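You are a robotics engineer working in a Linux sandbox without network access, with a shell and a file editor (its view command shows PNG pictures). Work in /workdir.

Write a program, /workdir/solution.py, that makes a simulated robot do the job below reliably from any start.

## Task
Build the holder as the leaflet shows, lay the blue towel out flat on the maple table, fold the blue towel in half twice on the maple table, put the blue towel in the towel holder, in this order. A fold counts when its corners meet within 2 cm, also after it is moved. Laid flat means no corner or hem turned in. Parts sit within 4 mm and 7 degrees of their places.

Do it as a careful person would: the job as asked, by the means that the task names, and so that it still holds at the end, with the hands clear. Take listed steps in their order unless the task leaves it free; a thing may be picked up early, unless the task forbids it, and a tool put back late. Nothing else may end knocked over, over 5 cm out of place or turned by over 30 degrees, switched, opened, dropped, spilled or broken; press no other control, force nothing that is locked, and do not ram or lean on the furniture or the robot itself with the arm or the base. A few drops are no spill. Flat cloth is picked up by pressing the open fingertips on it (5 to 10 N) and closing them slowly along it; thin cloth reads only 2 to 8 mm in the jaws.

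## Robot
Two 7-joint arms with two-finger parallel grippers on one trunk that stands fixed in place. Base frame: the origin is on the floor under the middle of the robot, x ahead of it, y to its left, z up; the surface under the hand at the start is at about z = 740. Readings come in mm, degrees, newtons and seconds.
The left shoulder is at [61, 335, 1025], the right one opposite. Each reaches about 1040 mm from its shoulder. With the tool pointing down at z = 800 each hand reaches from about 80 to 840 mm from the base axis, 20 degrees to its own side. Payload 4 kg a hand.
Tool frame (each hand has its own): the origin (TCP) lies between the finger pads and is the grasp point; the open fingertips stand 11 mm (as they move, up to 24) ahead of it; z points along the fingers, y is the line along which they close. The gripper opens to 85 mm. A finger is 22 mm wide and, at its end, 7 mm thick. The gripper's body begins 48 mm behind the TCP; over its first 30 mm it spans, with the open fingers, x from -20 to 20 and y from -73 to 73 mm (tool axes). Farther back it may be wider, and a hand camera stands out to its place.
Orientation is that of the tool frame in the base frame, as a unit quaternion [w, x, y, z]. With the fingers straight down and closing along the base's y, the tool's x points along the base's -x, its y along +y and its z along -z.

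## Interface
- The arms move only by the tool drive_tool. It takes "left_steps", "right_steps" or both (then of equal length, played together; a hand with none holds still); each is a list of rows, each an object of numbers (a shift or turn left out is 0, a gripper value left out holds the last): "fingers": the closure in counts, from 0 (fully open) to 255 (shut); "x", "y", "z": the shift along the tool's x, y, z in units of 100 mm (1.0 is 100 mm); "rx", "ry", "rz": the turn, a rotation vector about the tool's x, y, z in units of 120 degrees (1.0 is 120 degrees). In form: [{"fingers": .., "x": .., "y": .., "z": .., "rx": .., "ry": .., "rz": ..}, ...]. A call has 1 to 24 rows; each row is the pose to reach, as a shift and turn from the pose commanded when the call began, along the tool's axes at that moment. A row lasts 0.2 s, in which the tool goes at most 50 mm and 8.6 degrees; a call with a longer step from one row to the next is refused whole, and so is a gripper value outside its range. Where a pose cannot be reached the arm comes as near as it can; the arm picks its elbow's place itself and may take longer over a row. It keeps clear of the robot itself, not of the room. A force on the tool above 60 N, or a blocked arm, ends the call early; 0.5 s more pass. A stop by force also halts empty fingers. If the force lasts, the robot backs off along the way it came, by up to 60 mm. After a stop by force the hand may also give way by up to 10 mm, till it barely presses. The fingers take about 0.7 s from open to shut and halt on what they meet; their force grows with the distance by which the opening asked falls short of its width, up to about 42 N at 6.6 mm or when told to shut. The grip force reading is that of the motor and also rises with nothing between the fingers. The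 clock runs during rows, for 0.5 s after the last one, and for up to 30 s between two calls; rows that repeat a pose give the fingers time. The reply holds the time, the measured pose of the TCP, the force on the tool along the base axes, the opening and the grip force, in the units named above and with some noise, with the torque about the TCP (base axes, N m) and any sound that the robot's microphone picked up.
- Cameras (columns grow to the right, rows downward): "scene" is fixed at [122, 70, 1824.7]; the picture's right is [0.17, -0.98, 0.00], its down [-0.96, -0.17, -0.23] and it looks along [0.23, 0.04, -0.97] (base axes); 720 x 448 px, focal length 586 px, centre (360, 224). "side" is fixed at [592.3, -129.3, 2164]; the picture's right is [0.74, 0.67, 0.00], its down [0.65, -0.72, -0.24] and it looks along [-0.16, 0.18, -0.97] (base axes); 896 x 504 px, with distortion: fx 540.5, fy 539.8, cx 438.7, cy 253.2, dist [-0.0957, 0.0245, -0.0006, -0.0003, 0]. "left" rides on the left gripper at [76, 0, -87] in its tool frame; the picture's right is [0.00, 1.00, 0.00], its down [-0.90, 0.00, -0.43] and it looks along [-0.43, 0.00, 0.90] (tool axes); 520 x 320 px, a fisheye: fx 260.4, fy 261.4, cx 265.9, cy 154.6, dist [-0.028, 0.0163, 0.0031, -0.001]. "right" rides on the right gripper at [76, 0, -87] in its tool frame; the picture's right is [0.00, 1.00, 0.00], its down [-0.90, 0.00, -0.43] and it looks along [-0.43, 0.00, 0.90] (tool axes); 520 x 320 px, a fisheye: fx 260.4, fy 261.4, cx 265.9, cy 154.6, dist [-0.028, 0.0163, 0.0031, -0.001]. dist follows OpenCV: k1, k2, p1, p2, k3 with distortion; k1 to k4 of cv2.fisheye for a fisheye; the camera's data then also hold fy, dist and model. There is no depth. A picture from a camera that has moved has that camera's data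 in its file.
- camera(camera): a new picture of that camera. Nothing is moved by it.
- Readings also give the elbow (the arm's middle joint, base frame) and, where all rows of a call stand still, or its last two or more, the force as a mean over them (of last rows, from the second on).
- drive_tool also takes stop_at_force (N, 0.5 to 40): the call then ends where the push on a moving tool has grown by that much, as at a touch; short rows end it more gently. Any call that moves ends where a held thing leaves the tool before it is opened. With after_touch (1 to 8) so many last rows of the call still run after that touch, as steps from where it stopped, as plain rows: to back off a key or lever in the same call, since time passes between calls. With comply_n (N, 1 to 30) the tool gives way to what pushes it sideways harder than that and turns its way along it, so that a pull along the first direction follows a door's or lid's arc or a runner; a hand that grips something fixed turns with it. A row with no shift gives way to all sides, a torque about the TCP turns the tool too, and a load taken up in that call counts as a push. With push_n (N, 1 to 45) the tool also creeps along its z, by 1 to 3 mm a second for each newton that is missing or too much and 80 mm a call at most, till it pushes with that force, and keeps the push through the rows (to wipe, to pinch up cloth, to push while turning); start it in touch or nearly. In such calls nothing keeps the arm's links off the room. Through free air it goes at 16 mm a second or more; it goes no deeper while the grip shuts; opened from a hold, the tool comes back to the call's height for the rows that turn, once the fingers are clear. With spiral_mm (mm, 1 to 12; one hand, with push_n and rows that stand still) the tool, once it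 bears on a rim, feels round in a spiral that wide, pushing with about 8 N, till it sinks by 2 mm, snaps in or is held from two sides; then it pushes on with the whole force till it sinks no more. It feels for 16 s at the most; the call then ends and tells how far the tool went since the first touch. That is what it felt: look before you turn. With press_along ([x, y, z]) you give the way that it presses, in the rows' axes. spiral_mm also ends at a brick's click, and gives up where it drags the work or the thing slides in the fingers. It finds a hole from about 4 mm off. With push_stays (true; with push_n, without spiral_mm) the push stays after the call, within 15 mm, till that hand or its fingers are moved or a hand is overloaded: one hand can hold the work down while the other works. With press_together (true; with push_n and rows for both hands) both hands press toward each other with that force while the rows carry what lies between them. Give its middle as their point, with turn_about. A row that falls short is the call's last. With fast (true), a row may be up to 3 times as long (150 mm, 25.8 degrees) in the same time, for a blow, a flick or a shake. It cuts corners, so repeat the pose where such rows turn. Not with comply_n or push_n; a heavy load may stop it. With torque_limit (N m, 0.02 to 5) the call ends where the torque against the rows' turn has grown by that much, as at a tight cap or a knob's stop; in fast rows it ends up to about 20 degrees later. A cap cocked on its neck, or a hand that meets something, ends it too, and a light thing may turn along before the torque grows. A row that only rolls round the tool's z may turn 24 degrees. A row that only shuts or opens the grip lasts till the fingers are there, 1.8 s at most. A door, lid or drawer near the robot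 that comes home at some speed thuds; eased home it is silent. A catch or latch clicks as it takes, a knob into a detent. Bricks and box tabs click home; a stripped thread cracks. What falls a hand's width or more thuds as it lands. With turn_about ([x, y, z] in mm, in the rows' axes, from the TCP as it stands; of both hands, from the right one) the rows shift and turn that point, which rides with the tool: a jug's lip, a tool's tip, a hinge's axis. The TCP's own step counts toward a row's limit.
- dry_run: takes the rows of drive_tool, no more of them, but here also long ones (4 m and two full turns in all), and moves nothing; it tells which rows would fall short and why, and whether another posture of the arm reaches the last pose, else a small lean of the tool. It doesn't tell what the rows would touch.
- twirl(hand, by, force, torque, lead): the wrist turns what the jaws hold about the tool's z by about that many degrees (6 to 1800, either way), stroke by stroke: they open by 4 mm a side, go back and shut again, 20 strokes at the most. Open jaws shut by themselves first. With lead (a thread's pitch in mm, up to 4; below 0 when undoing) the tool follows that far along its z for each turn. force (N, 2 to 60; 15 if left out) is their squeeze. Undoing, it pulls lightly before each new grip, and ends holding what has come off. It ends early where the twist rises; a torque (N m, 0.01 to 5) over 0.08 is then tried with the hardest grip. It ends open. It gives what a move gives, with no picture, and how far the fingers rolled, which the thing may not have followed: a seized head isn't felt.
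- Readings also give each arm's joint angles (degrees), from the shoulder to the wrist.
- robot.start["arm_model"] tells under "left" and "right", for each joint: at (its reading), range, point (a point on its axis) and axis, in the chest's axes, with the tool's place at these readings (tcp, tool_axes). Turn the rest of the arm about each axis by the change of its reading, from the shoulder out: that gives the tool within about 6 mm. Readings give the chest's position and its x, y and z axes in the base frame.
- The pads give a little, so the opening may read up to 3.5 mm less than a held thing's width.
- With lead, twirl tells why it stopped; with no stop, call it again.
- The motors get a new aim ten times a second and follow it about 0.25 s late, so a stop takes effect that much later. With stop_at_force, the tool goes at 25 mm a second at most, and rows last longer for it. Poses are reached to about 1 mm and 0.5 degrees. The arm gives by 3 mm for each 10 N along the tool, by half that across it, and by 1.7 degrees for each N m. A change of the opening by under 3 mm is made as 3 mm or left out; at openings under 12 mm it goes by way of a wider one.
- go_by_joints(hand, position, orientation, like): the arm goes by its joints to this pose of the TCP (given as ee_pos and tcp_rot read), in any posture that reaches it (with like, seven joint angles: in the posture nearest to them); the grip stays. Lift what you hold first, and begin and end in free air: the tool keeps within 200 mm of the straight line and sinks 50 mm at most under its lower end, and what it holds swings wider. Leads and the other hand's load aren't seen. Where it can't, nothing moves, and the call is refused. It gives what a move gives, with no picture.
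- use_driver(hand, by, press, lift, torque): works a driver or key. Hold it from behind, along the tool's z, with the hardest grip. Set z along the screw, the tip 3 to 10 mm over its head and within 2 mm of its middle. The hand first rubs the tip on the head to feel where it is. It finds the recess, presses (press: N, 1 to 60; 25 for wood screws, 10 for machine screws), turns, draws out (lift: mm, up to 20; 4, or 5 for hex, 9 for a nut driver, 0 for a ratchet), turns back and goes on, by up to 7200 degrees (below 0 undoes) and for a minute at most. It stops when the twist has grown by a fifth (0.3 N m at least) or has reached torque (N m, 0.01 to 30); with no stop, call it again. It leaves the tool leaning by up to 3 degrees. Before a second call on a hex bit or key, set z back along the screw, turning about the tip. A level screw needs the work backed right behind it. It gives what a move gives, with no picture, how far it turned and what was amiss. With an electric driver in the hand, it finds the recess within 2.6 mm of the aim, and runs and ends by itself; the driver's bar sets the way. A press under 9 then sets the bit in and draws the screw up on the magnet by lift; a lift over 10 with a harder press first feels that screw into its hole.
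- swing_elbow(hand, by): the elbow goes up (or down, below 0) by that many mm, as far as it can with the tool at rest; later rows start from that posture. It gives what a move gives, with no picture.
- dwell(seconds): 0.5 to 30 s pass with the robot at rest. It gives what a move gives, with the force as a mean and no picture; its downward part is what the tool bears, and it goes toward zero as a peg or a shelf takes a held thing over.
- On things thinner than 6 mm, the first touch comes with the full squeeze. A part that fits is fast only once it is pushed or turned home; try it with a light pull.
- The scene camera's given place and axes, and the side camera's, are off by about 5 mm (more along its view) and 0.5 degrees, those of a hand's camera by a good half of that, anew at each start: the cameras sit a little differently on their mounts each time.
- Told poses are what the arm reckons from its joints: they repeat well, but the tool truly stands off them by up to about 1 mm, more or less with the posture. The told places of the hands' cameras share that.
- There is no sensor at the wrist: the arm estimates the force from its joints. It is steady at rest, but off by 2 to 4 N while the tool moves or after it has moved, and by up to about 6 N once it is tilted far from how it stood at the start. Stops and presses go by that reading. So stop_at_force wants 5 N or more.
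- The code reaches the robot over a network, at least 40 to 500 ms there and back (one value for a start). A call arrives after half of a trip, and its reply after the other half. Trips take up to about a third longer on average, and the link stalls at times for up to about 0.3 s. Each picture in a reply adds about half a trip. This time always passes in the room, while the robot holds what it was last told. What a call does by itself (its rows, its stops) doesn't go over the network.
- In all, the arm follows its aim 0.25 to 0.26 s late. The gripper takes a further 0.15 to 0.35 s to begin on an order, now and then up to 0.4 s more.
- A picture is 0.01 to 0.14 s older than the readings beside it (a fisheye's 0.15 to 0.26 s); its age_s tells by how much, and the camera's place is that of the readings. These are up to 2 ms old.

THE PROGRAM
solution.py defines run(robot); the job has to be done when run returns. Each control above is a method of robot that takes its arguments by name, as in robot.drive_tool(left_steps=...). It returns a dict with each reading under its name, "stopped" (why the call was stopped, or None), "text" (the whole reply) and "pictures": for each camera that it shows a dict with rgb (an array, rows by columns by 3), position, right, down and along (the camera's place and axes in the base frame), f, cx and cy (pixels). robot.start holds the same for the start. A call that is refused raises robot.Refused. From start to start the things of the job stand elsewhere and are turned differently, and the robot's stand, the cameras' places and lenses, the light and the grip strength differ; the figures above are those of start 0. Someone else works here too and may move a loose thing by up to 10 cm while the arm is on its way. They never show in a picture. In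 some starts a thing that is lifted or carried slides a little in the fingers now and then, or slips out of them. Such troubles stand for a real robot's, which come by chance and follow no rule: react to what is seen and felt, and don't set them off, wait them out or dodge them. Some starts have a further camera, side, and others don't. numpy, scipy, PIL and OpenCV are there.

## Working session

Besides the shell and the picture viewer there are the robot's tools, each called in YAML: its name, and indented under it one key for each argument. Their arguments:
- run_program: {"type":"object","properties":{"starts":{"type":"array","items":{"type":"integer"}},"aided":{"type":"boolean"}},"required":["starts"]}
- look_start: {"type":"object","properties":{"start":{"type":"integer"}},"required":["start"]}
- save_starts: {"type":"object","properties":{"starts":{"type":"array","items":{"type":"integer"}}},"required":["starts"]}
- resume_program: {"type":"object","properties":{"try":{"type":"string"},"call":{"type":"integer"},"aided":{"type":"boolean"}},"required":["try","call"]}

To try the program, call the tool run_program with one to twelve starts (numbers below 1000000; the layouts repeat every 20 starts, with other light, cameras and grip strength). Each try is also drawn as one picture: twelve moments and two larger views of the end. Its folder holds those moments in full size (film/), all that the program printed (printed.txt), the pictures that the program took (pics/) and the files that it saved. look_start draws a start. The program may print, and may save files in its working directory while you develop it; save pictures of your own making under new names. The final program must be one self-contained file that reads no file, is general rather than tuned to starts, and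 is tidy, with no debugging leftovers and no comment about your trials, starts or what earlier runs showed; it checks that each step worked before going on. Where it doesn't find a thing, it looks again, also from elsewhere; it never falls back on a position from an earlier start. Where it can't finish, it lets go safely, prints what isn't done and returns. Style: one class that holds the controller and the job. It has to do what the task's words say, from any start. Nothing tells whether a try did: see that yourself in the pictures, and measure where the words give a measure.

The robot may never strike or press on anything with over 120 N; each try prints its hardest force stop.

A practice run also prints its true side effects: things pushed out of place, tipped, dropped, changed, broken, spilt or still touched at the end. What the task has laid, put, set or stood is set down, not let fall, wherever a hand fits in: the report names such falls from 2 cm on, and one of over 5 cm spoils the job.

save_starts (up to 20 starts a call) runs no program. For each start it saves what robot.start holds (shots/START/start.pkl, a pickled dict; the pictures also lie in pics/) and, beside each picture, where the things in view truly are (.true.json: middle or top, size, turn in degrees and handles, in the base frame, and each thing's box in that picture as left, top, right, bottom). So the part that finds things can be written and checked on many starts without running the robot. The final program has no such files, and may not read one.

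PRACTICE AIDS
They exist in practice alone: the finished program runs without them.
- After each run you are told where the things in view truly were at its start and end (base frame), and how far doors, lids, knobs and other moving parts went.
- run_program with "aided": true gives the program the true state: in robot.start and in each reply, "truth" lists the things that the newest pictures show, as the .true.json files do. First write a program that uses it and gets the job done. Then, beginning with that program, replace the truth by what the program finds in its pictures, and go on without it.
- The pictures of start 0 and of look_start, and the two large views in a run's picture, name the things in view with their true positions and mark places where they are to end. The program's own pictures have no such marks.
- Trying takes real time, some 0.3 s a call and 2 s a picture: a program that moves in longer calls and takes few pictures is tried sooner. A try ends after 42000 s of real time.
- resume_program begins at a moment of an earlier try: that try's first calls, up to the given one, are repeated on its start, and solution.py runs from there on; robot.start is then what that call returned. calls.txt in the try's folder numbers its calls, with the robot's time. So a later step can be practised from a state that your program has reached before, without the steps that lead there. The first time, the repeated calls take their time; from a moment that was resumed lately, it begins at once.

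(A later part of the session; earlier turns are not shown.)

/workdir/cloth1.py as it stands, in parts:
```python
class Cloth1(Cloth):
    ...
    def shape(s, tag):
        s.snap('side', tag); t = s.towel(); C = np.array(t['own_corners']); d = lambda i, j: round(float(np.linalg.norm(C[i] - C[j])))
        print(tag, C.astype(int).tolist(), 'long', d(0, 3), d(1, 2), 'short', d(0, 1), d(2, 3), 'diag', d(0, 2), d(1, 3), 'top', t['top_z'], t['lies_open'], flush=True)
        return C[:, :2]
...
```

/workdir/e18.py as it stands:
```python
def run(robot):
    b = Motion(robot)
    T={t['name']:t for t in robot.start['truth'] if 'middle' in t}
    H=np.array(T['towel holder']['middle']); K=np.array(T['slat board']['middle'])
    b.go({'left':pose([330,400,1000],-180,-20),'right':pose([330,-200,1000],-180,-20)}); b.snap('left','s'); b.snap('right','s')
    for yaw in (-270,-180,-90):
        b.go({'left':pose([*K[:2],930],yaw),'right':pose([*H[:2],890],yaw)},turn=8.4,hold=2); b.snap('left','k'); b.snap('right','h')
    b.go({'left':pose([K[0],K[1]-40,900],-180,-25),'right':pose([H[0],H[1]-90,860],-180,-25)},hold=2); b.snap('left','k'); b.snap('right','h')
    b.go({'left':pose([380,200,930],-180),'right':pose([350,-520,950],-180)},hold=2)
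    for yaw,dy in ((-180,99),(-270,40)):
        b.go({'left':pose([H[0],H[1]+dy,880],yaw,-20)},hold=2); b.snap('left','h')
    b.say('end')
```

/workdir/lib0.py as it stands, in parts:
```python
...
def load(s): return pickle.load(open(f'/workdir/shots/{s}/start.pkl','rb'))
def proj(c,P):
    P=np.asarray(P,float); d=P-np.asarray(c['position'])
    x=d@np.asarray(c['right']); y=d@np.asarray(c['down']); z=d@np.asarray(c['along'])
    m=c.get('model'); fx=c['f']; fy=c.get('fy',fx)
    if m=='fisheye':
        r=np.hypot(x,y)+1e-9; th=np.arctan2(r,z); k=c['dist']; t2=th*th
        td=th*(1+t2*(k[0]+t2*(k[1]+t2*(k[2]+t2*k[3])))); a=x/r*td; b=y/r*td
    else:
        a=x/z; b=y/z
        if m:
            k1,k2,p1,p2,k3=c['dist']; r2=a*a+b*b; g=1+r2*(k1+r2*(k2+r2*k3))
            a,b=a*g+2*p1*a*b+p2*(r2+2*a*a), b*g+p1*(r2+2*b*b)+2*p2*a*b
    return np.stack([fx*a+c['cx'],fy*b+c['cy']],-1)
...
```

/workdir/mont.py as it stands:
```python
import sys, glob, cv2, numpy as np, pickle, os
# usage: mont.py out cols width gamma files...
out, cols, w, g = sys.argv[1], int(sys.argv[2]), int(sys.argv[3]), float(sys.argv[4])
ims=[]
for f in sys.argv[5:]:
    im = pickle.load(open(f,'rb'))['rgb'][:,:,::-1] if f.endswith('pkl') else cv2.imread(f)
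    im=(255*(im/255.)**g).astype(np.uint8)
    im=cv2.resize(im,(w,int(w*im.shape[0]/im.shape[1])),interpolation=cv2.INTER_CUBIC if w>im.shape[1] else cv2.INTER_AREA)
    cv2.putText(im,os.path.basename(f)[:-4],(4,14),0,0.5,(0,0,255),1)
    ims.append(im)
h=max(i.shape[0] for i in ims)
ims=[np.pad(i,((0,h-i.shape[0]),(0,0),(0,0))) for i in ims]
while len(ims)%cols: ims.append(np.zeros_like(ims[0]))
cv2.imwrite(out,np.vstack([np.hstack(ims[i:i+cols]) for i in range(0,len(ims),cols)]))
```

```bash
cd /workdir; head -c 900 $(ls shots/0/pics/*side.true.json); echo; python -c "
from lib0 import *
for s in range(20):
    d=load(s); J=json.load(open(glob.glob(f'shots/{s}/pics/*side.true.json')[0])); J=[v for v in J.values() if isinstance(v,list)][0] if isinstance(J,dict) else J
    print(s,[(c['rgb'].shape[:2],round(c['f'])) for k,c in d['pictures'].items() if k in('left',)], np.round(d['left_ee_pos']),np.round(d['right_ee_pos']), [ (t['middle'][:2],[t[k] for k in t if 'turn' in k or 'yaw' in k]) for t in J if t['name'] in ('towel holder','slat board') and 'middle' in t])
" 2>&1 | cut -c1-220
```

```text
{"time_s": 0.0, "things": [{"name": "towel holder", "centre": [388.0, -211.0, 749.0], "size": [224.0, 284.0, 19.0], "yaw": -78.0, "tilt": 0, "foot_top_z": [740.0, 759.0], "box": [285, 297, 425, 423]}, {"name": "side slat", "centre": [363.0, 501.0, 782.0], "size": [10.0, 260.0, 60.0], "yaw": -94.0, "tilt": 0, "foot_top_z": [752.0, 812.0], "box": [493, 121, 565, 194]}, {"name": "side slat", "centre": [360.0, 461.0, 782.0], "size": [10.0, 260.0, 60.0], "yaw": -94.0, "tilt": 0, "foot_top_z": [752.0, 812.0], "box": [482, 130, 555, 203]}, {"name": "cross slat", "centre": [357.0, 422.0, 786.0], "size": [10.0, 236.0, 68.0], "yaw": -94.0, "tilt": 0, "foot_top_z": [752.0, 820.0], "box":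 [475, 140, 541, 209]}, {"name": "blue towel", "centre": [382.0, 136.0, 761.0], "corners": [[330.0, 95.0, 744.0], [458.0, 46.0, 741.0], [445.0, 213.0, 759.0], [352.0, 297.0, 741.0]], "top_z": 811.0, "own_corners": [
0 [((320, 520), 260)] [ 460.  426. 1059.] [459. -26. 988.] []
1 [((320, 520), 260)] [ 487.  493. 1077.] [ 455.  -64. 1081.] []
2 [((320, 520), 260)] [514. 443. 991.] [ 374.  -41. 1051.] []
3 [((320, 520), 260)] [502. 376. 997.] [ 455.  -70. 1005.] []
4 [((320, 520), 260)] [ 504.  433. 1065.] [ 372.  -51. 1076.] []
5 [((320, 520), 260)] [ 493.  388. 1019.] [ 376.  -23. 1089.] []
6 [((320, 520), 260)] [541. 389. 993.] [ 376.   -0. 1020.] []
7 [((320, 520), 260)] [ 526.  380. 1005.] [ 453.  -78. 1029.] []
8 [((320, 520), 260)] [ 446.  311. 1034.] [457. -50. 990.] []
9 [((320, 520), 260)] [ 462.  424. 1075.] [459. -40. 998.] []
10 [((320, 520), 260)] [ 470.  417. 1072.] [375.  -4. 998.] []
11 [((320, 520), 260)] [ 500.  472. 1062.] [ 373.  -50. 1067.] []
12 [((320, 520), 260)] [ 504.  385. 1063.] [ 374.  -45. 1033.] []
13 [((320, 520), 260)] [522. 542. 982.] [376.  17. 989.] []
14 [((320, 520), 260)] [ 481.  402. 1011.] [459. -35. 990.] []
15 [((320, 520), 260)] [535. 433. 993.] [537. -84. 993.] []
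16 [((320, 520), 260)] [514. 464. 994.] [ 376.  -13. 1076.] []
17 [((320, 520), 260)] [ 300.  453. 1050.] [ 373.   48. 1068.] []
18 [((320, 520), 260)] [ 472.  413. 1089.] [ 375.  -16. 1042.] []
19 [((320, 520), 260)] [ 522.  541. 1023.] [ 376.   -9. 1057.] []
```

```bash
cd /workdir; sed -i "s/'middle'/'centre'/g" e18.py; cat motion.py e18.py > solution.py; python -c "
from lib0 import *
for s in range(20):
    J=json.load(open(glob.glob(f'shots/{s}/pics/*side.true.json')[0]))['things']
    print(s,[ (t['name'][-6:],t['centre'][:2],t['yaw']+90,t['size']) for t in J if t['name'] in ('towel holder','slat board') and 'centre' in t],[t['centre'][:2] for t in J if t['name'] in ('blue towel','towel holder leaflet')])
" 2>&1 | cut -c1-220 | tr -d "'" | sed 's/\.0//g'
```

```text
0 [(holder, [388, -211], 12, [224, 284, 19]), ( board, [360, 461], -4, [140, 290, 28])] [[382, 136], [696, 138]]
1 [(holder, [401, -213], -18, [224, 284, 19]), ( board, [397, 461], -7, [140, 290, 28])] [[382, 136], [716, 137]]
2 [(holder, [371, -204], -9, [224, 284, 19]), ( board, [392, 469], 14, [140, 290, 28])] [[382, 136], [717, 127]]
3 [(holder, [382, -221], -15, [224, 284, 19]), ( board, [395, 462], 0, [140, 290, 28])] [[382, 136], [701, 96]]
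4 [(holder, [399, -226], 26, [224, 284, 19]), ( board, [367, 467], 2, [140, 290, 28])] [[382, 136], [693, 120]]
5 [(holder, [375, -223], 13, [224, 284, 19]), ( board, [367, 461], -3, [140, 290, 28])] [[382, 136], [703, 141]]
6 [(holder, [388, -199], 20, [224, 284, 19]), ( board, [390, 461], -1, [140, 290, 28])] [[382, 136], [695, 98]]
7 [(holder, [353, -201], 1, [224, 284, 19]), ( board, [380, 465], 0, [140, 290, 28])] [[382, 136], [684, 145]]
8 [(holder, [383, -256], -11, [224, 284, 19]), ( board, [380, 415], 0, [140, 290, 28])] [[382, 86], [722, 41]]
9 [(holder, [400, -207], 6, [224, 284, 19]), ( board, [371, 460], -1, [140, 290, 28])] [[382, 136], [711, 125]]
10 [(holder, [401, -218], 1, [224, 284, 19]), ( board, [369, 470], 9, [140, 290, 28])] [[382, 136], [690, 129]]
11 [(holder, [361, -219], 4, [224, 284, 19]), ( board, [405, 469], 0, [140, 290, 28])] [[382, 136], [697, 118]]
12 [(holder, [376, -229], 9, [224, 284, 19]), ( board, [380, 468], -1, [140, 290, 28])] [[382, 136], [707, 120]]
13 [(holder, [407, -124], -13, [224, 284, 19]), ( board, [364, 569], -4, [140, 290, 28])] [[382, 236], [692, 206]]
14 [(holder, [355, -202], -1, [224, 284, 19]), ( board, [359, 466], -4, [140, 290, 28])] [[382, 136], [688, 108]]
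15 [(holder, [367, -257], -3, [224, 284, 19]), ( board, [409, 411], -12, [140, 290, 28])] [[382, 86], [714, 57]]
16 [(holder, [393, -196], -9, [224, 284, 19]), ( board, [384, 466], 1, [140, 290, 28])] [[382, 136], [693, 110]]
17 [(holder, [375, -128], 0, [224, 284, 19]), ( board, [372, 567], 1, [140, 290, 28])] [[382, 236], [686, 215]]
18 [(holder, [354, -227], -4, [224, 284, 19]), ( board, [396, 462], -10, [140, 290, 28])] [[382, 136], [701, 141]]
19 [(holder, [386, -159], -1, [224, 284, 19]), ( board, [385, 520], 8, [140, 290, 28])] [[382, 186], [693, 176]]
```

run_program:
  starts: [0,4,8,13]
  aided: true

```text
start 0: the program ran to its end; ended at 34 s after 21 calls; force stops 0; side effects: none; picture: runs/025_start0/film.png
truly, at the start (base frame, mm): towel holder middle [388.0, -211.0, 749.0], turned -78.0 degrees; side slat middle [363.0, 501.0, 782.0], turned -94.0 degrees; side slat middle [360.0, 461.0, 782.0], turned -94.0 degrees; cross slat middle [357.0, 422.0, 786.0], turned -94.0 degrees; blue towel middle [382.0, 136.0, 761.0], its own corners [[458.0, 46.0, 741.0], [402.0, 133.0, 741.0], [352.0, 297.0, 741.0], [470.0, 141.0, 741.0]], 27% lying open; maple table top [585.0, 120.0, 740.0], turned -90.0 degrees; towel holder top [370.0, -214.0, 759.0], turned -78.0 degrees; towel holder leaflet middle [696.0, 138.0, 873.0], turned -88.0 degrees; slat board middle [360.0, 461.0, 754.0], turned -94.0 degrees
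truly, at the end (base frame, mm): towel holder middle [388.0, -211.0, 749.0], turned -78.0 degrees; side slat middle [363.0, 501.0, 782.0], turned -94.0 degrees; side slat middle [360.0, 461.0, 782.0], turned -94.0 degrees; cross slat middle [357.0, 422.0, 786.0], turned -94.0 degrees; blue towel middle [382.0, 136.0, 761.0], its own corners [[458.0, 46.0, 741.0], [402.0, 133.0, 741.0], [352.0, 297.0, 741.0], [470.0, 141.0, 741.0]], 27% lying open; maple table top [585.0, 120.0, 740.0], turned -90.0 degrees; towel holder top [370.0, -214.0, 759.0], turned -78.0 degrees; towel holder leaflet middle [696.0, 138.0, 873.0], turned -88.0 degrees
end t 33.5 (83)  l: [388.3, -170.9, 880.0] F[-1.3, -1.0, -1.2] w85.1 r: [349.6, -519.8, 950.1] F[1.4, 0.0, -0.1] w85.1

start 4: the program ran to its end; ended at 37 s after 21 calls; force stops 0; side effects: none; picture: runs/025_start4/film.png
truly, at the start (base frame, mm): towel holder middle [399.0, -226.0, 749.0], turned -64.0 degrees; side slat middle [366.0, 507.0, 782.0], turned -88.0 degrees; side slat middle [367.0, 467.0, 782.0], turned -88.0 degrees; cross slat middle [369.0, 427.0, 786.0], turned -88.0 degrees; blue towel middle [382.0, 136.0, 761.0], its own corners [[458.0, 46.0, 741.0], [402.0, 133.0, 741.0], [352.0, 297.0, 741.0], [470.0, 141.0, 741.0]], 27% lying open; maple table top [585.0, 120.0, 740.0], turned -90.0 degrees; towel holder top [383.0, -234.0, 759.0], turned -64.0 degrees; slat board middle [367.0, 467.0, 754.0], turned -88.0 degrees; towel holder leaflet middle [693.0, 120.0, 873.0], turned -90.0 degrees
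truly, at the end (base frame, mm): towel holder middle [399.0, -226.0, 749.0], turned -64.0 degrees; side slat middle [366.0, 507.0, 782.0], turned -88.0 degrees; side slat middle [367.0, 467.0, 782.0], turned -88.0 degrees; cross slat middle [369.0, 427.0, 786.0], turned -88.0 degrees; blue towel middle [382.0, 136.0, 761.0], its own corners [[458.0, 46.0, 741.0], [402.0, 133.0, 741.0], [352.0, 297.0, 741.0], [470.0, 141.0, 741.0]], 27% lying open; maple table top [585.0, 120.0, 740.0], turned -90.0 degrees; towel holder top [383.0, -234.0, 759.0], turned -64.0 degrees; towel holder leaflet middle [693.0, 120.0, 873.0], turned -90.0 degrees
end t 36.5 (92)  l: [399.4, -185.8, 880.7] F[-1.7, -0.7, 0.9] w85.1 r: [350.2, -520.2, 950.1] F[-1.1, -0.3, 1.3] w85.1

start 8: the program ran to its end; ended at 35 s after 21 calls; force stops 0; side effects: none; picture: runs/025_start8/film.png
truly, at the start (base frame, mm): towel holder middle [383.0, -256.0, 749.0], turned -101.0 degrees; side slat middle [380.0, 455.0, 782.0], turned -90.0 degrees; side slat middle [380.0, 415.0, 782.0], turned -90.0 degrees; cross slat middle [380.0, 375.0, 786.0], turned -90.0 degrees; blue towel middle [382.0, 86.0, 761.0], its own corners [[458.0, -4.0, 741.0], [402.0, 83.0, 741.0], [352.0, 247.0, 741.0], [470.0, 91.0, 741.0]], 27% lying open; maple table top [585.0, 70.0, 740.0], turned -90.0 degrees; towel holder top [366.0, -253.0, 759.0], turned -101.0 degrees; slat board middle [380.0, 415.0, 754.0], turned -90.0 degrees; towel holder leaflet middle [722.0, 41.0, 873.0], turned -93.0 degrees
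truly, at the end (base frame, mm): towel holder middle [383.0, -256.0, 749.0], turned -101.0 degrees; side slat middle [380.0, 455.0, 782.0], turned -90.0 degrees; side slat middle [380.0, 415.0, 782.0], turned -90.0 degrees; cross slat middle [380.0, 375.0, 786.0], turned -90.0 degrees; blue towel middle [382.0, 86.0, 761.0], its own corners [[458.0, -4.0, 741.0], [402.0, 83.0, 741.0], [352.0, 247.0, 741.0], [470.0, 91.0, 741.0]], 27% lying open; maple table top [585.0, 70.0, 740.0], turned -90.0 degrees; towel holder top [366.0, -253.0, 759.0], turned -101.0 degrees; towel holder leaflet middle [722.0, 41.0, 873.0], turned -93.0 degrees
end t 34.4 (85)  l: [382.8, -216.0, 880.2] F[-1.1, 0.2, -0.6] w85.0 r: [349.7, -520.0, 950.5] F[-0.2, 0.3, 0.4] w85.0

start 13: the program ran to its end; ended at 30 s after 21 calls; force stops 0; side effects: none; picture: runs/025_start13/film.png
truly, at the start (base frame, mm): towel holder middle [407.0, -124.0, 749.0], turned -103.0 degrees; side slat middle [367.0, 609.0, 782.0], turned -94.0 degrees; side slat middle [364.0, 569.0, 782.0], turned -94.0 degrees; cross slat middle [361.0, 529.0, 786.0], turned -94.0 degrees; blue towel middle [382.0, 236.0, 761.0], its own corners [[458.0, 146.0, 741.0], [402.0, 233.0, 741.0], [352.0, 397.0, 741.0], [470.0, 241.0, 741.0]], 27% lying open; maple table top [585.0, 220.0, 740.0], turned -90.0 degrees; towel holder top [389.0, -120.0, 759.0], turned -103.0 degrees; slat board middle [364.0, 569.0, 754.0], turned -94.0 degrees; towel holder leaflet middle [692.0, 206.0, 873.0], turned -90.0 degrees; filter base middle [879.0, 643.0, 772.0], turned -87.0 degrees
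truly, at the end (base frame, mm): towel holder middle [407.0, -124.0, 749.0], turned -103.0 degrees; side slat middle [367.0, 609.0, 782.0], turned -94.0 degrees; side slat middle [364.0, 569.0, 782.0], turned -94.0 degrees; cross slat middle [361.0, 529.0, 786.0], turned -94.0 degrees; blue towel middle [382.0, 236.0, 761.0], its own corners [[458.0, 146.0, 741.0], [402.0, 233.0, 741.0], [352.0, 397.0, 741.0], [470.0, 241.0, 741.0]], 27% lying open; maple table top [585.0, 220.0, 740.0], turned -90.0 degrees; towel holder top [389.0, -120.0, 759.0], turned -103.0 degrees; towel holder leaflet middle [692.0, 206.0, 873.0], turned -90.0 degrees
end t 30.2 (76)  l: [407.6, -83.6, 879.7] F[0.9, -1.0, -1.2] w85.3 r: [349.3, -520.4, 950.6] F[1.2, 0.0, 0.6] w85.3
```

```bash
cd /workdir; python mont.py v/a.png 3 520 0.7 runs/025_start4/p0*.pkl
```

```text
(no output)
```

View /workdir/v/a.png

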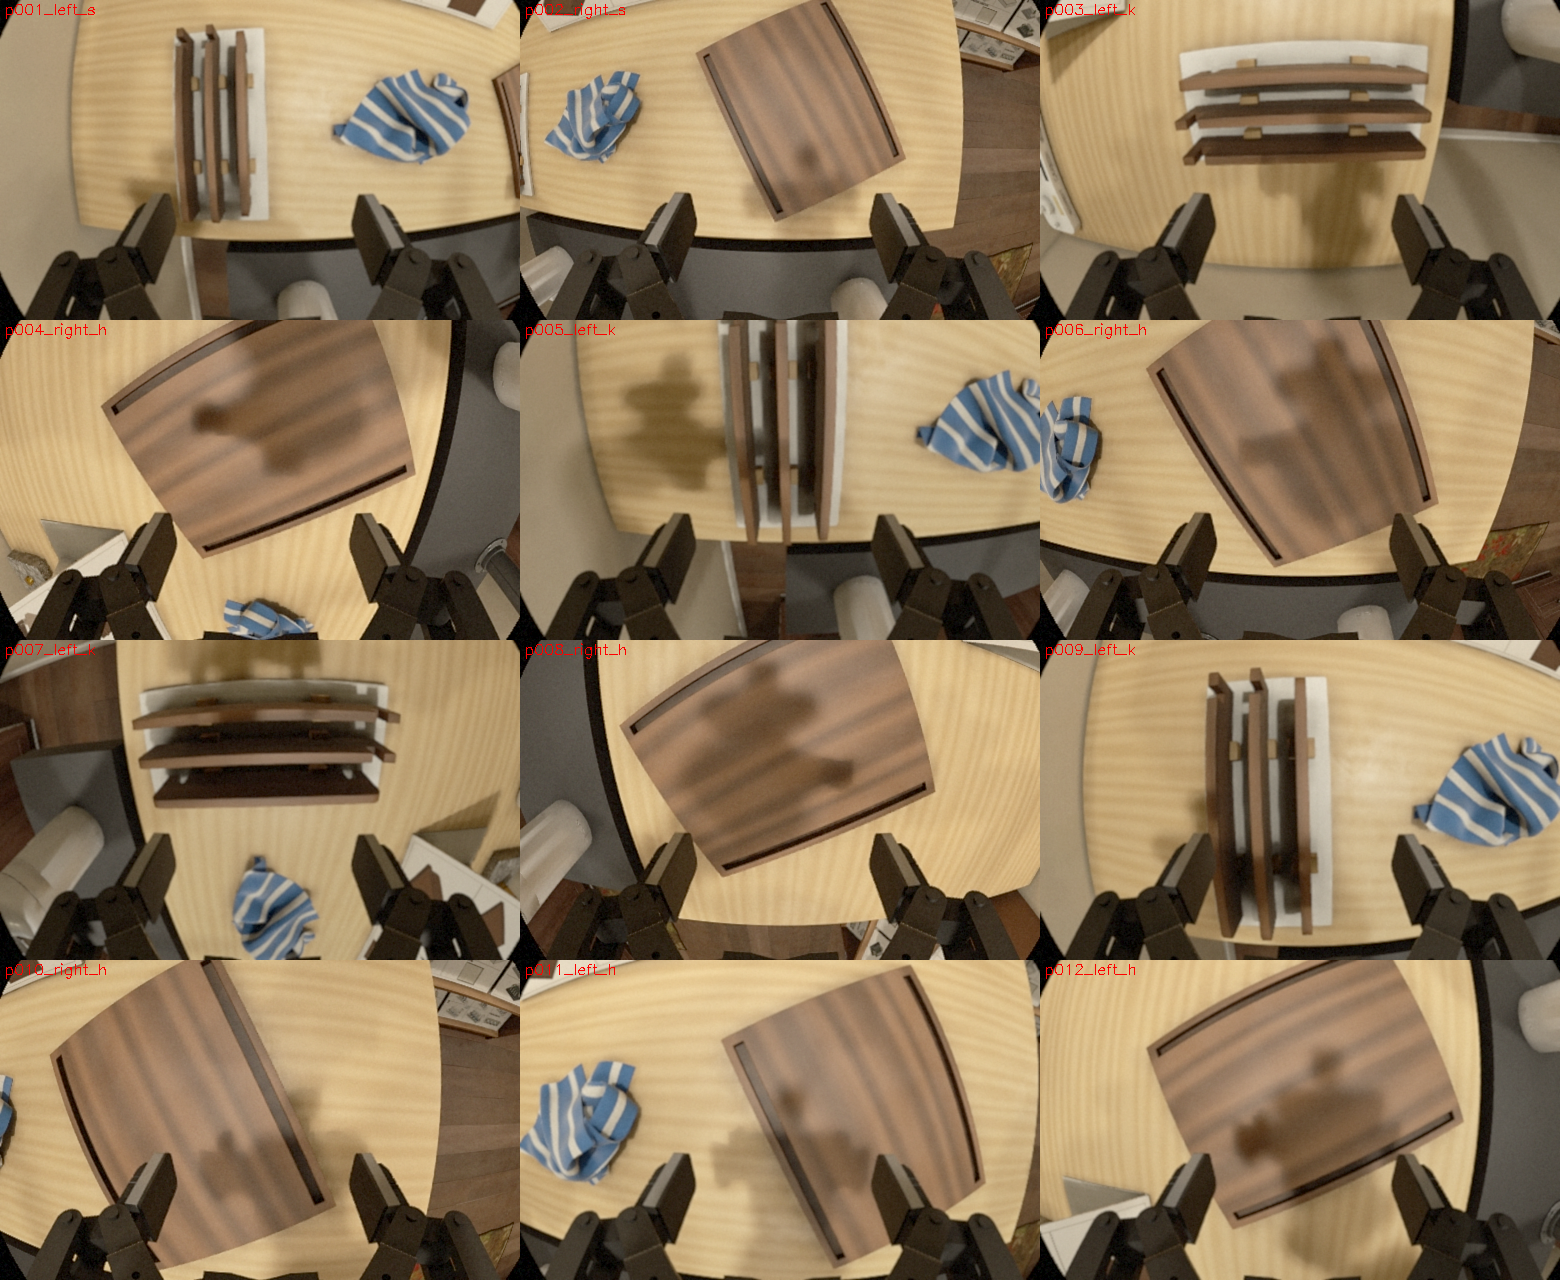

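```bash
cd /workdir; cat > c1.py <<'EOF'
from lib0 import *
ims=[]
def feat(c):
    im=cv2.GaussianBlur(c['rgb'].astype(np.float32),(0,0),0.8)
    X,Y=np.meshgrid(np.arange(210,580,8.),np.arange(-350,600,8.))
    p=proj(c,np.stack([X,Y,X*0+740],-1)).reshape(-1,2); ok=(p[:,0]>20)&(p[:,0]<500)&(p[:,1]>2)&(p[:,1]<190)
    v=im[p[ok,1].astype(int),p[ok,0].astype(int)]
    g=v.sum(1); ref=np.median(v[g>np.percentile(g,50)],0)
    l=np.log((im+4)/(ref+4)); return l,ref
for f in sorted(glob.glob('runs/025_start*/p00[147]*.pkl')):
    c=pickle.load(open(f,'rb')); l,ref=feat(c); print(f[5:28],ref.round(),end='; ')
    a=l[...,0]-l[...,1]; b=l[...,2]-l[...,1]
    ims.append(np.hstack([c['rgb'][:,:,::-1]]+[cv2.applyColorMap(np.clip(128+k*x,0,255).astype(np.uint8),cv2.COLORMAP_JET) for k,x in((500,a),(300,b),(100,l[...,1]))]))
cv2.imwrite('v/a.png',cv2.resize(np.vstack([ims[i] for i in (0,2,4,6,8,10)]),None,fx=0.7,fy=0.7,interpolation=cv2.INTER_AREA))
EOF
python c1.py
```

```text
025_start0/p001_left_s. [202. 170. 119.]; 025_start0/p004_right_h [155. 115.  86.]; 025_start0/p007_left_k. [203. 168. 114.]; 025_start13/p001_left_s [215. 185. 129.]; 025_start13/p004_right_ [150. 109.  78.]; 025_start13/p007_left_k [197. 165. 112.]; 025_start4/p001_left_s. [201. 169. 114.]; 025_start4/p004_right_h [153. 111.  76.]; 025_start4/p007_left_k. [167. 135.  86.]; 025_start8/p001_left_s. [212. 177. 124.]; 025_start8/p004_right_h [130.  98.  73.]; 025_start8/p007_left_k. [193. 159. 107.]; 
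```

View /workdir/v/a.png

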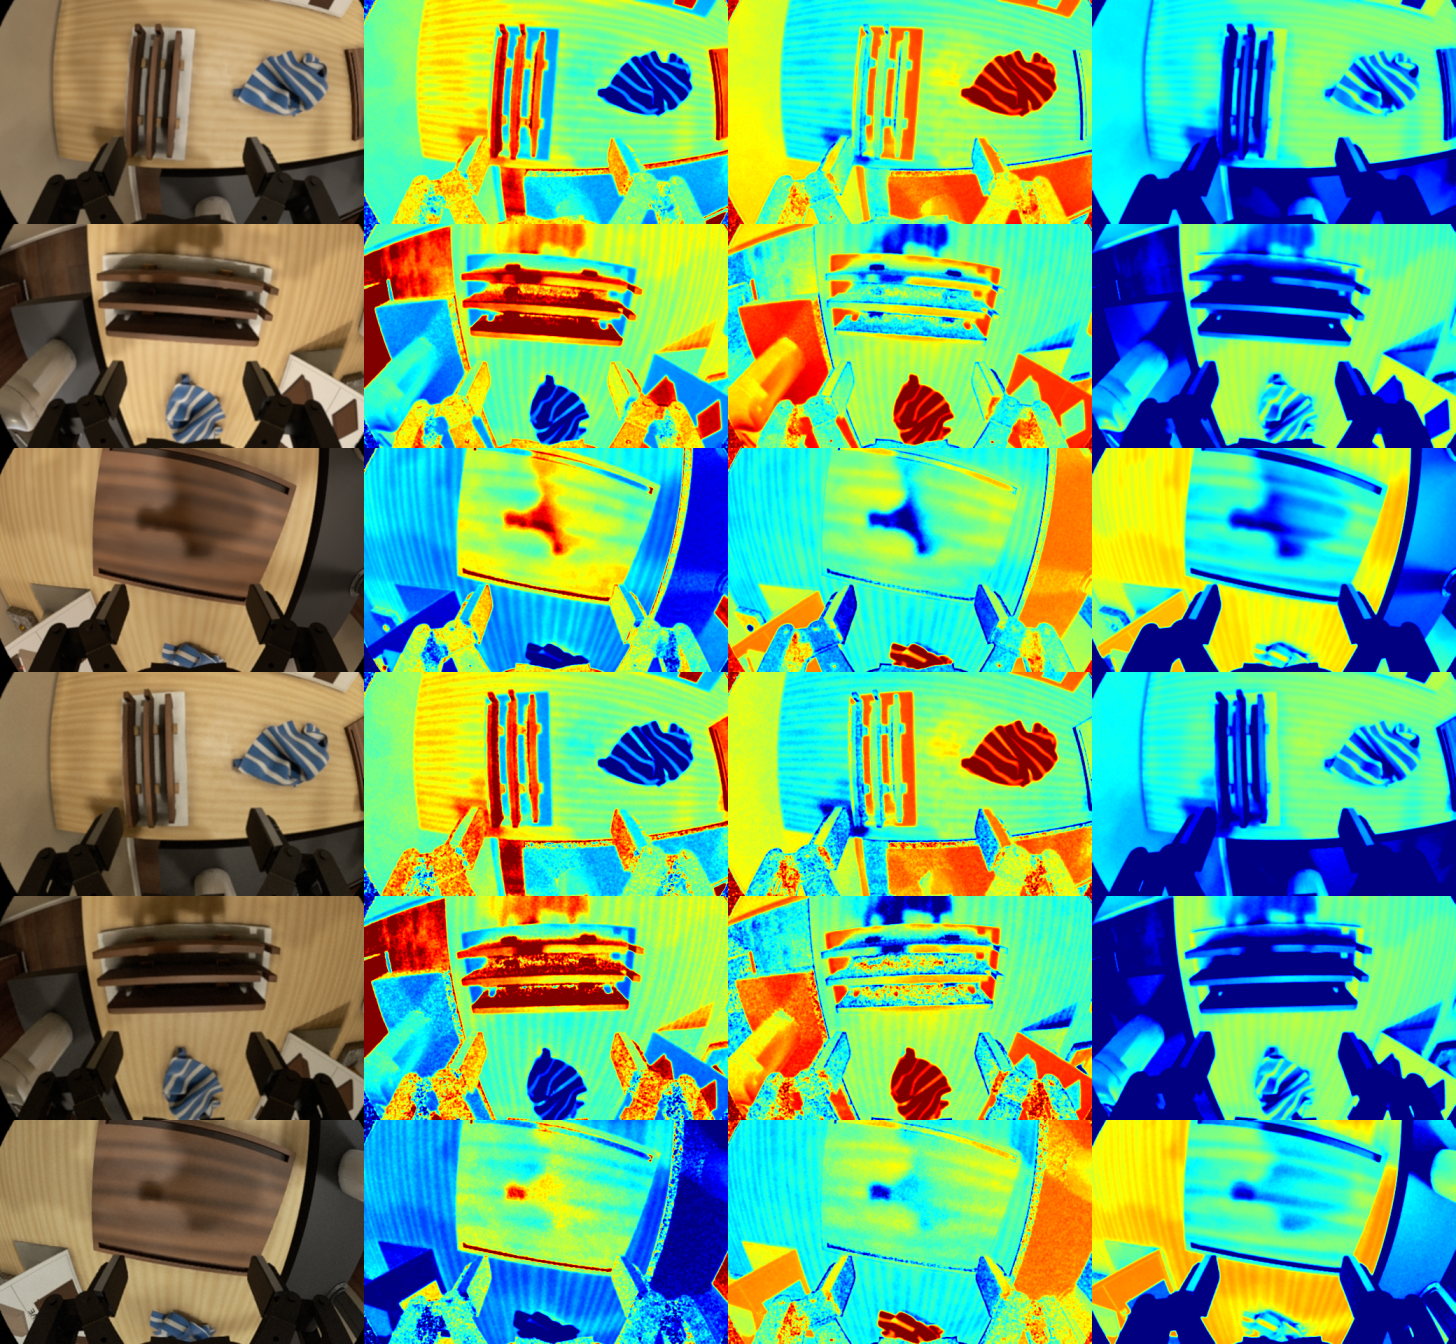

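```bash
mkdir -p /workdir/src; cd /workdir; cat > src/a_head.py <<'EOF'
"""Build the towel holder, lay the towel flat, fold it twice and put it in the holder.

Lengths are in mm, angles in degrees and forces in N, in the robot's base frame. A hand's pose is
(x, y, z, yaw, pitch, roll), where x, y, z is the place of its shut fingertips. Everything is found
with the two hand cameras, which are first calibrated on the holder's base.
"""
from itertools import combinations, product
from types import SimpleNamespace

import cv2
import numpy as np
from scipy.spatial.transform import Rotation

HANDS = ('left', 'right')
TABLE = 740.0                   # height of the table top
TIP = 24.0                      # shut fingertips ahead of the TCP
WRIST = 309.0                   # wrist behind the TCP
REACH = (268.0, 705.0)          # wrist distances from the shoulder that the arms manage
OPEN = 85.0

BASE = (284.0, 224.0, 19.0)     # parts as length, width, height
SIDE = (260.0, 10.0, 60.0)
CROSS = (236.0, 10.0, 68.0)
BOARD = 12.0                    # thickness of the board that the slats stand on
GROOVE = (262.0, 11.2, 10.0)
GROOVE_OFFSET = 99.0            # grooves from the base's middle line
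NOTCH_OFFSET = 110.0            # a side slat's notch from its middle
TOWEL = (392.0, 275.0)

CELL = 2.0                      # the top view's grid covers the table within reach
GRID = np.stack(np.meshgrid(np.arange(150, 720, CELL), np.arange(-560, 800, CELL), indexing='ij'), -1)


def unit(v):
    return np.asarray(v, float) / (np.linalg.norm(v, axis=-1, keepdims=True) + 1e-12)


def heading(angle):
    return np.array([np.cos(np.radians(angle)), np.sin(np.radians(angle))])


def bearing(v):
    return float(np.degrees(np.arctan2(v[1], v[0])))


def wrap(angle, about=0.0, period=360.0):
    return about + (angle - about + period / 2) % period - period / 2


def spin(yaw):
    return Rotation.from_euler('z', yaw, degrees=True).as_matrix()


def pose(place, yaw, pitch=0.0, roll=0.0):
    return np.array([*place, yaw, pitch, roll], float)


def frame(yaw, pitch=0.0, roll=0.0):
    """Tool axes: pitch leans the fingers about their closing line, roll leans them along it."""
    return Rotation.from_euler('ZXY', [yaw, roll, 180 - pitch], degrees=True).as_matrix()


def drawn_back(width):
    """How far the fingertips stand behind their shut place at this opening."""
    return 57 * (np.cos(np.radians(6)) - np.sqrt(1 - (width / 114 - 0.1045) ** 2))


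def part(size, xy, foot, yaw):
    """A box that stands at the height foot with its length along yaw."""
    return SimpleNamespace(size=tuple(size), middle=np.array([*xy, foot + size[2] / 2], float), yaw=float(yaw))


def local(thing, along, across=0.0):
    """The xy of a point given in a part's own axes."""
    return thing.middle[:2] + along * heading(thing.yaw) + across * heading(thing.yaw + 90)


def sample(view, image, points):
    """The image's values where these points show in the view; 0 outside the picture."""
    x, y, z = np.moveaxis((points - view.place) @ view.axes, -1, 0)
    radius = np.hypot(x, y) + 1e-9
    angle = np.arctan2(radius, z)
    scale = angle * np.polyval([*view.dist[::-1], 1], np.minimum(angle, 1.4) ** 2) / radius
    column, row = x * scale * view.focal[0] + view.centre[0], y * scale * view.focal[1] + view.centre[1]
    return cv2.remap(image, np.atleast_2d(column).astype(np.float32), np.atleast_2d(row).astype(np.float32),
                     cv2.INTER_LINEAR).reshape(x.shape)


def overhead(view, image, z):
    """The image as a top view of the plane at height z."""
    return sample(view, image, np.dstack([GRID, np.full(GRID.shape[:2], z)]))


def hits(thing, eye, points):
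    """Which sight lines from the eye through the points meet the part."""
    axes, half = spin(thing.yaw), np.array(thing.size) / 2
    origin, rays = (eye - thing.middle) @ axes, (points - eye) @ axes + 1e-9
    a, b = (-half - origin) / rays, (half - origin) / rays
    return np.minimum(a, b).max(-1) < np.maximum(a, b).min(-1)


def outline(thing, eye):
    """Points on the part's outline as seen from the eye, and unit normals toward the brighter side."""
    axes, half = spin(thing.yaw), np.array(thing.size) / 2
    near = (eye - thing.middle) @ axes
    edges = []
    for (i, j), a, b in product(combinations(range(3), 2), (-1, 1), (-1, 1)):
        if (a * near[i] > half[i]) != (b * near[j] > half[j]):
            out = a * np.eye(3)[i] + b * np.eye(3)[j]
            edges.append((out * half, 3 - i - j, half[3 - i - j], np.zeros(3)))
    if thing.size == BASE:
        for side, (i, j), a in product((-1, 1), ((0, 1), (1, 0)), (-1, 1)):
            middle = np.array([0, side * GROOVE_OFFSET, half[2]])
            edges.append((middle + a * GROOVE[i] / 2 * np.eye(3)[i], j, GROOVE[j] / 2, middle))
    points, normals = [], []
    for middle, k, length, inside in edges:
        steps = np.linspace(3 - length, length - 3, max(2, int(length / 3)))
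        normal = unit(np.cross(middle - near, np.eye(3)[k]))
        points.append(middle + steps[:, None] * np.eye(3)[k])
        normals.append(np.tile(normal * np.sign(normal @ (middle - inside)), (len(steps), 1)))
    return np.vstack(points) @ axes.T + thing.middle, np.vstack(normals) @ axes.T


def oblong_search(evidence, size, rim, angles):
    """The best score, xy and yaw of an oblong in a top view that is 1 on it and -1 around it."""
    reach = int((np.hypot(*size) / 2 + rim) / CELL) + 1
    offsets = np.moveaxis(np.mgrid[-reach:reach + 1, -reach:reach + 1], 0, -1) * CELL
    best = (-np.inf, None, None)
    for yaw in angles:
        outside = np.maximum(abs(offsets @ heading(yaw)) - size[0] / 2, abs(offsets @ heading(yaw + 90)) - size[1] / 2)
        inner, outer = outside < 0, (outside > 0) & (outside < rim)
        kernel = (inner / inner.sum() - outer / outer.sum()) / 2
        score = cv2.filter2D(evidence, -1, kernel.astype(np.float32), borderType=cv2.BORDER_CONSTANT)
        at = np.unravel_index(score.argmax(), score.shape)
        if score[at] > best[0]:
            best = (float(score[at]), GRID[at], float(yaw))
    return best


class Failed(Exception):
    """A step could not be done."""


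class TowelJob:
EOF
cat > src/c_see.py <<'EOF'
    # ------------------------------------------------------------------ seeing

    def develop(self, hand, picture):
        """Turn a hand camera's picture into a view with maps of the materials in it."""
        rgb = picture['rgb'].astype(np.float32)
        view = SimpleNamespace(
            hand=hand, told=np.array(picture['position'], float),
            told_axes=np.array([picture['right'], picture['down'], picture['along']], float).T,
            focal=np.array([picture['f'], picture['fy']]), centre=np.array([picture['cx'], picture['cy']]),
            dist=np.array(picture['dist'], float), grey=cv2.GaussianBlur(rgb.mean(2), (0, 0), 0.7))
        self.aim(view)
        x, y = np.meshgrid(*((np.arange(n) - c) / f for n, c, f in zip(rgb.shape[1::-1], view.centre, view.focal)))
        fingers = (y > 0.56) | ((y > 0.12) & (abs(x) > 0.30) & (abs(x) < 0.28 + 1.7 * y))
        view.free = (~fingers & (np.hypot(x, y) < 0.97)).astype(np.float32)
        view.free[[0, 1, -2, -1]] = 0
        red, green, blue = np.moveaxis(np.log(cv2.GaussianBlur(rgb, (0, 0), 0.8) + 4), -1, 0)
        warm, cool = red - green, blue - green
        if hand not in self.tint:
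            seen = (overhead(view, view.free, TABLE) > 0.99) & (GRID[..., 0] > 220) & (GRID[..., 0] < 560)
            light, a, b = (overhead(view, image, TABLE)[seen] for image in (green, warm, cool))
            self.tint[hand] = [np.median(tone[light > np.median(light)]) for tone in (a, b)]
        warm, cool = warm - self.tint[hand][0], cool - self.tint[hand][1]
        view.walnut = np.clip((warm + 0.45 * cool - 0.085) / 0.04, -1, 1) * view.free
        view.blue = np.clip((cool - warm - 0.75) / 0.2, -1, 1) * view.free
        view.cloth = np.clip((cool - warm - 0.2) / 0.08, -1, 1) * view.free
        return view

    def aim(self, view):
        """Place the view's camera by what is known of its mount."""
        shift, turn = self.mount[view.hand][:3], self.mount[view.hand][3:]
        view.place = view.told + view.told_axes @ shift
        view.axes = view.told_axes @ Rotation.from_rotvec(turn, degrees=True).as_matrix()

    def edges(self, view, thing, others, span):
        """The part's visible outline points, their normals, and how many pixels off the edge is found."""
        points, normals = outline(thing, view.place)
        step = normals * np.linalg.norm(points - view.place, axis=1, keepdims=True) / view.focal[0]
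        offsets = np.arange(-span - 1, span + 1.1, 0.5)
        probes = points[:, None] + offsets[:, None] * step[:, None]
        keep = sample(view, view.free, probes).min(1) > 0.99
        for other in others:
            keep &= ~hits(other, view.place, points + 3 * step) & ~hits(other, view.place, points)
        profile = sample(view, view.grey, probes)
        rise = (profile[:, 2:] - profile[:, :-2]) / (profile.mean(1, keepdims=True) + 15)
        peak = np.argmax((rise * np.exp(-(offsets[1:-1] / span) ** 2 / 2))[:, 1:-1], 1) + 1
        before, top, after = (rise[np.arange(len(rise)), peak + k] for k in (-1, 0, 1))
        found = offsets[peak + 1] + 0.25 * np.clip((after - before) / np.maximum(2 * top - before - after, 1e-6), -2, 2)
        return points[keep], normals[keep], found[keep], np.clip(top[keep] / 0.12, 0, 1) ** 2

    def fit(self, thing, views, others=(), calibrate=False, spans=(9, 6, 4, 3, 2.5, 2.5)):
        """Move the part, and if asked the camera's mount, onto the edges seen. Gives the share that fits."""
        hand, share = views[0].hand, 0.0
        spread = np.array([30, 30, 10, 1, *np.repeat([3, 0.3] if calibrate else [1e-3, 1e-4], 3)])
        for span in spans:
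            rows, found, weights = [], [], []
            for view in views:
                points, normals, offsets, strength = self.edges(view, thing, others, span)
                rays = points - view.place
                gain = normals * view.focal[0] / np.linalg.norm(rays, axis=1, keepdims=True)
                rows.append(np.column_stack([
                    gain[:, :2], np.radians(np.cross(points - thing.middle, gain)[:, 2]), np.ones(len(gain)),
                    -gain @ view.axes, -np.radians(np.cross(rays, gain)) @ view.axes]))
                found.append(offsets)
                weights.append(strength)
            rows, found, weights = np.vstack(rows), np.concatenate(found), np.concatenate(weights)
            if len(found) < 20:
                return 0.0
            prior = np.concatenate([np.zeros(4), -self.mount[hand] * calibrate])
            error = found
            for width in (span, span / 2, span / 4, span / 4):
                weighted = rows.T * weights / (1 + (error / width) ** 2)
                change = np.linalg.solve(weighted @ rows + np.diag(spread ** -2.0),
                                         weighted @ found + prior * spread ** -2.0)
                error = found - rows @ change
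            thing.middle[:2] += change[:2]
            thing.yaw += change[2]
            if calibrate:
                self.mount[hand] = self.mount[hand] + change[4:]
                for view in views:
                    self.aim(view)
            share = float(np.mean((abs(error) < 1.2) & (weights > 0.1)))
        return share

EOF
cat > vt.py <<'EOF'
import glob,pickle,sys,time,numpy as np,cv2
def build(*parts):
    ns={}; exec(''.join(open(f'/workdir/src/{p}.py').read() for p in parts),ns); return ns
def pics(run,start,pat): return [(f.split('_')[-2],pickle.load(open(f,'rb'))) for f in sorted(glob.glob(f'/workdir/runs/{run:03d}_start{start}/p*{pat}*.pkl'))]
def pix(view,P):
    x,y,z=np.moveaxis((P-view.place)@view.axes,-1,0); r=np.hypot(x,y)+1e-9; a=np.arctan2(r,z); s=a*np.polyval([*view.dist[::-1],1],a*a)/r
    return np.stack([x*s,y*s],-1)*view.focal+view.centre
def draw(J,view,things,k=2):
    im=cv2.cvtColor(cv2.resize((255*(view.grey/255)**0.7).astype(np.uint8),None,fx=k,fy=k,interpolation=cv2.INTER_CUBIC),cv2.COLOR_GRAY2BGR)
    for t in things:
        P,N,f,w=J.edges(view,t,[o for o in things if o is not t],2.5)
        for p,e,ww in zip(pix(view,P),f,w): cv2.circle(im,tuple(((p+0.5)*k-0.5).round().astype(int)),1,(0,255,0) if abs(e)<0.6 and ww>0.1 else (0,255,255) if abs(e)<1.2 and ww>0.1 else (0,0,255),-1)
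    return im
def grid(ims,cols,out='/workdir/v/a.png'):
    ims=list(ims)
    h=max(i.shape[0] for i in ims); w=max(i.shape[1] for i in ims); ims=[np.pad(i,((0,h-i.shape[0]),(0,w-i.shape[1]),(0,0))) for i in ims]
    while len(ims)%cols: ims.append(np.zeros_like(ims[0]))
    cv2.imwrite(out,np.vstack([np.hstack(ims[i:i+cols]) for i in range(0,len(ims),cols)]))
def col(m): return cv2.applyColorMap(np.clip(128+127*m,0,255).astype(np.uint8),cv2.COLORMAP_JET)
EOF
cat > t1.py <<'EOF'
from vt import *
ns=build('a_head','c_see'); globals().update(ns); np.set_printoptions(precision=2,suppress=True)
ims=[]
for s in (0,4,8,13):
    J=TowelJob(); J.mount={h:np.zeros(6) for h in HANDS}; J.tint={}
    S={h:J.develop(h,c) for h,c in pics(25,s,'_s')}
    t0=time.time(); sc,xy,yaw=oblong_search(overhead(S['right'],S['right'].walnut,759),BASE[:2],20,range(-90,90,3)); print(s,'coarse',round(sc,2),xy,yaw,round(time.time()-t0,2),[(t['centre'],t['yaw']+90) for t in pics(25,s,'_s')[1][1]['truth'] if t['name']=='towel holder' and 'centre' in t])
    V=[J.develop(h,c) for h,c in pics(25,s,'right_h')]
    b=part(BASE,xy,TABLE,yaw); J.fit(b,[S['right']]); print(' survey',b.middle,round(b.yaw,2))
    sh=J.fit(b,V+[S['right']],calibrate=True,spans=(9,9,6,6,4,3,2.5,2.5)); print(' cal',round(sh,2),b.middle,round(b.yaw,2),J.mount['right'])
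    for v in V+[S['right']]:
        c=part(BASE,b.middle[:2],TABLE,b.yaw); sh=J.fit(c,[v]); print('   ',round(sh,2),c.middle[:2]-b.middle[:2],round(c.yaw-b.yaw,2),end='')
    print()
    if s==4: ims=[draw(J,v,[b],1.3) for v in V]+[col(V[1].walnut),col(S['left'].walnut)]
grid(ims,2)
EOF
python t1.py
```

```text
0 coarse 0.92 [ 394. -210.] 12.0 0.58 [([388.0, -211.0, 749.0], 12.0)]
 survey [ 394.06 -210.43  749.5 ] 12.35
 cal 0.98 [ 387.37 -210.5   749.5 ] 12.59 [ 0.27  2.3   0.88 -0.55 -0.01 -0.25]
    0.99 [-0.19 -0.22] 0.04    1.0 [-0.09 -0.3 ] -0.08    1.0 [0.48 0.02] 0.03    0.93 [-0.73  0.47] -0.08    1.0 [0.17 0.14] 0.05
4 coarse 0.88 [ 402. -224.] 27.0 0.51 [([399.0, -226.0, 749.0], 26.0)]
 survey [ 402.49 -224.24  749.5 ] 25.48
 cal 0.97 [ 398.8  -226.21  749.5 ] 25.59 [ 2.24  1.79  1.31 -0.28  0.01 -0.06]
    0.96 [ 0.07 -0.09] 0.03    1.0 [ 0.38 -0.19] -0.11    0.99 [0.35 0.18] 0.08    0.93 [-0.6   0.59] -0.13    1.0 [-0.28 -0.19] -0.01
8 coarse 0.89 [ 384. -256.] -12.0 0.71 [([383.0, -256.0, 749.0], -11.0)]
 survey [ 384.66 -257.44  749.5 ] -11.2
 cal 0.95 [ 383.97 -257.01  749.5 ] -10.62 [ 0.62 -0.2  -0.1  -0.16 -0.02 -0.62]
    0.94 [-0.16 -0.09] -0.03    0.93 [-0.16 -0.02] -0.01    1.0 [ 0.45 -0.11] -0.03    0.92 [-0.64  0.45] 0.02    1.0 [ 0.32 -0.21] 0.05
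13 coarse 0.89 [ 406. -126.] -12.0 0.52 [([407.0, -124.0, 749.0], -13.0)]
 survey [ 407.11 -125.83  749.5 ] -13.28
 cal 0.98 [ 406.42 -123.79  749.5 ] -12.94 [ 0.51 -0.8  -3.72 -0.22 -0.17 -0.39]
    0.97 [0.04 0.11] 0.04    1.0 [ 0.01 -0.08] -0.03    0.99 [-0.13  0.03] 0.05    0.94 [ 0.05 -0.01] -0.04    0.99 [ 0.1  -0.03] -0.0
```

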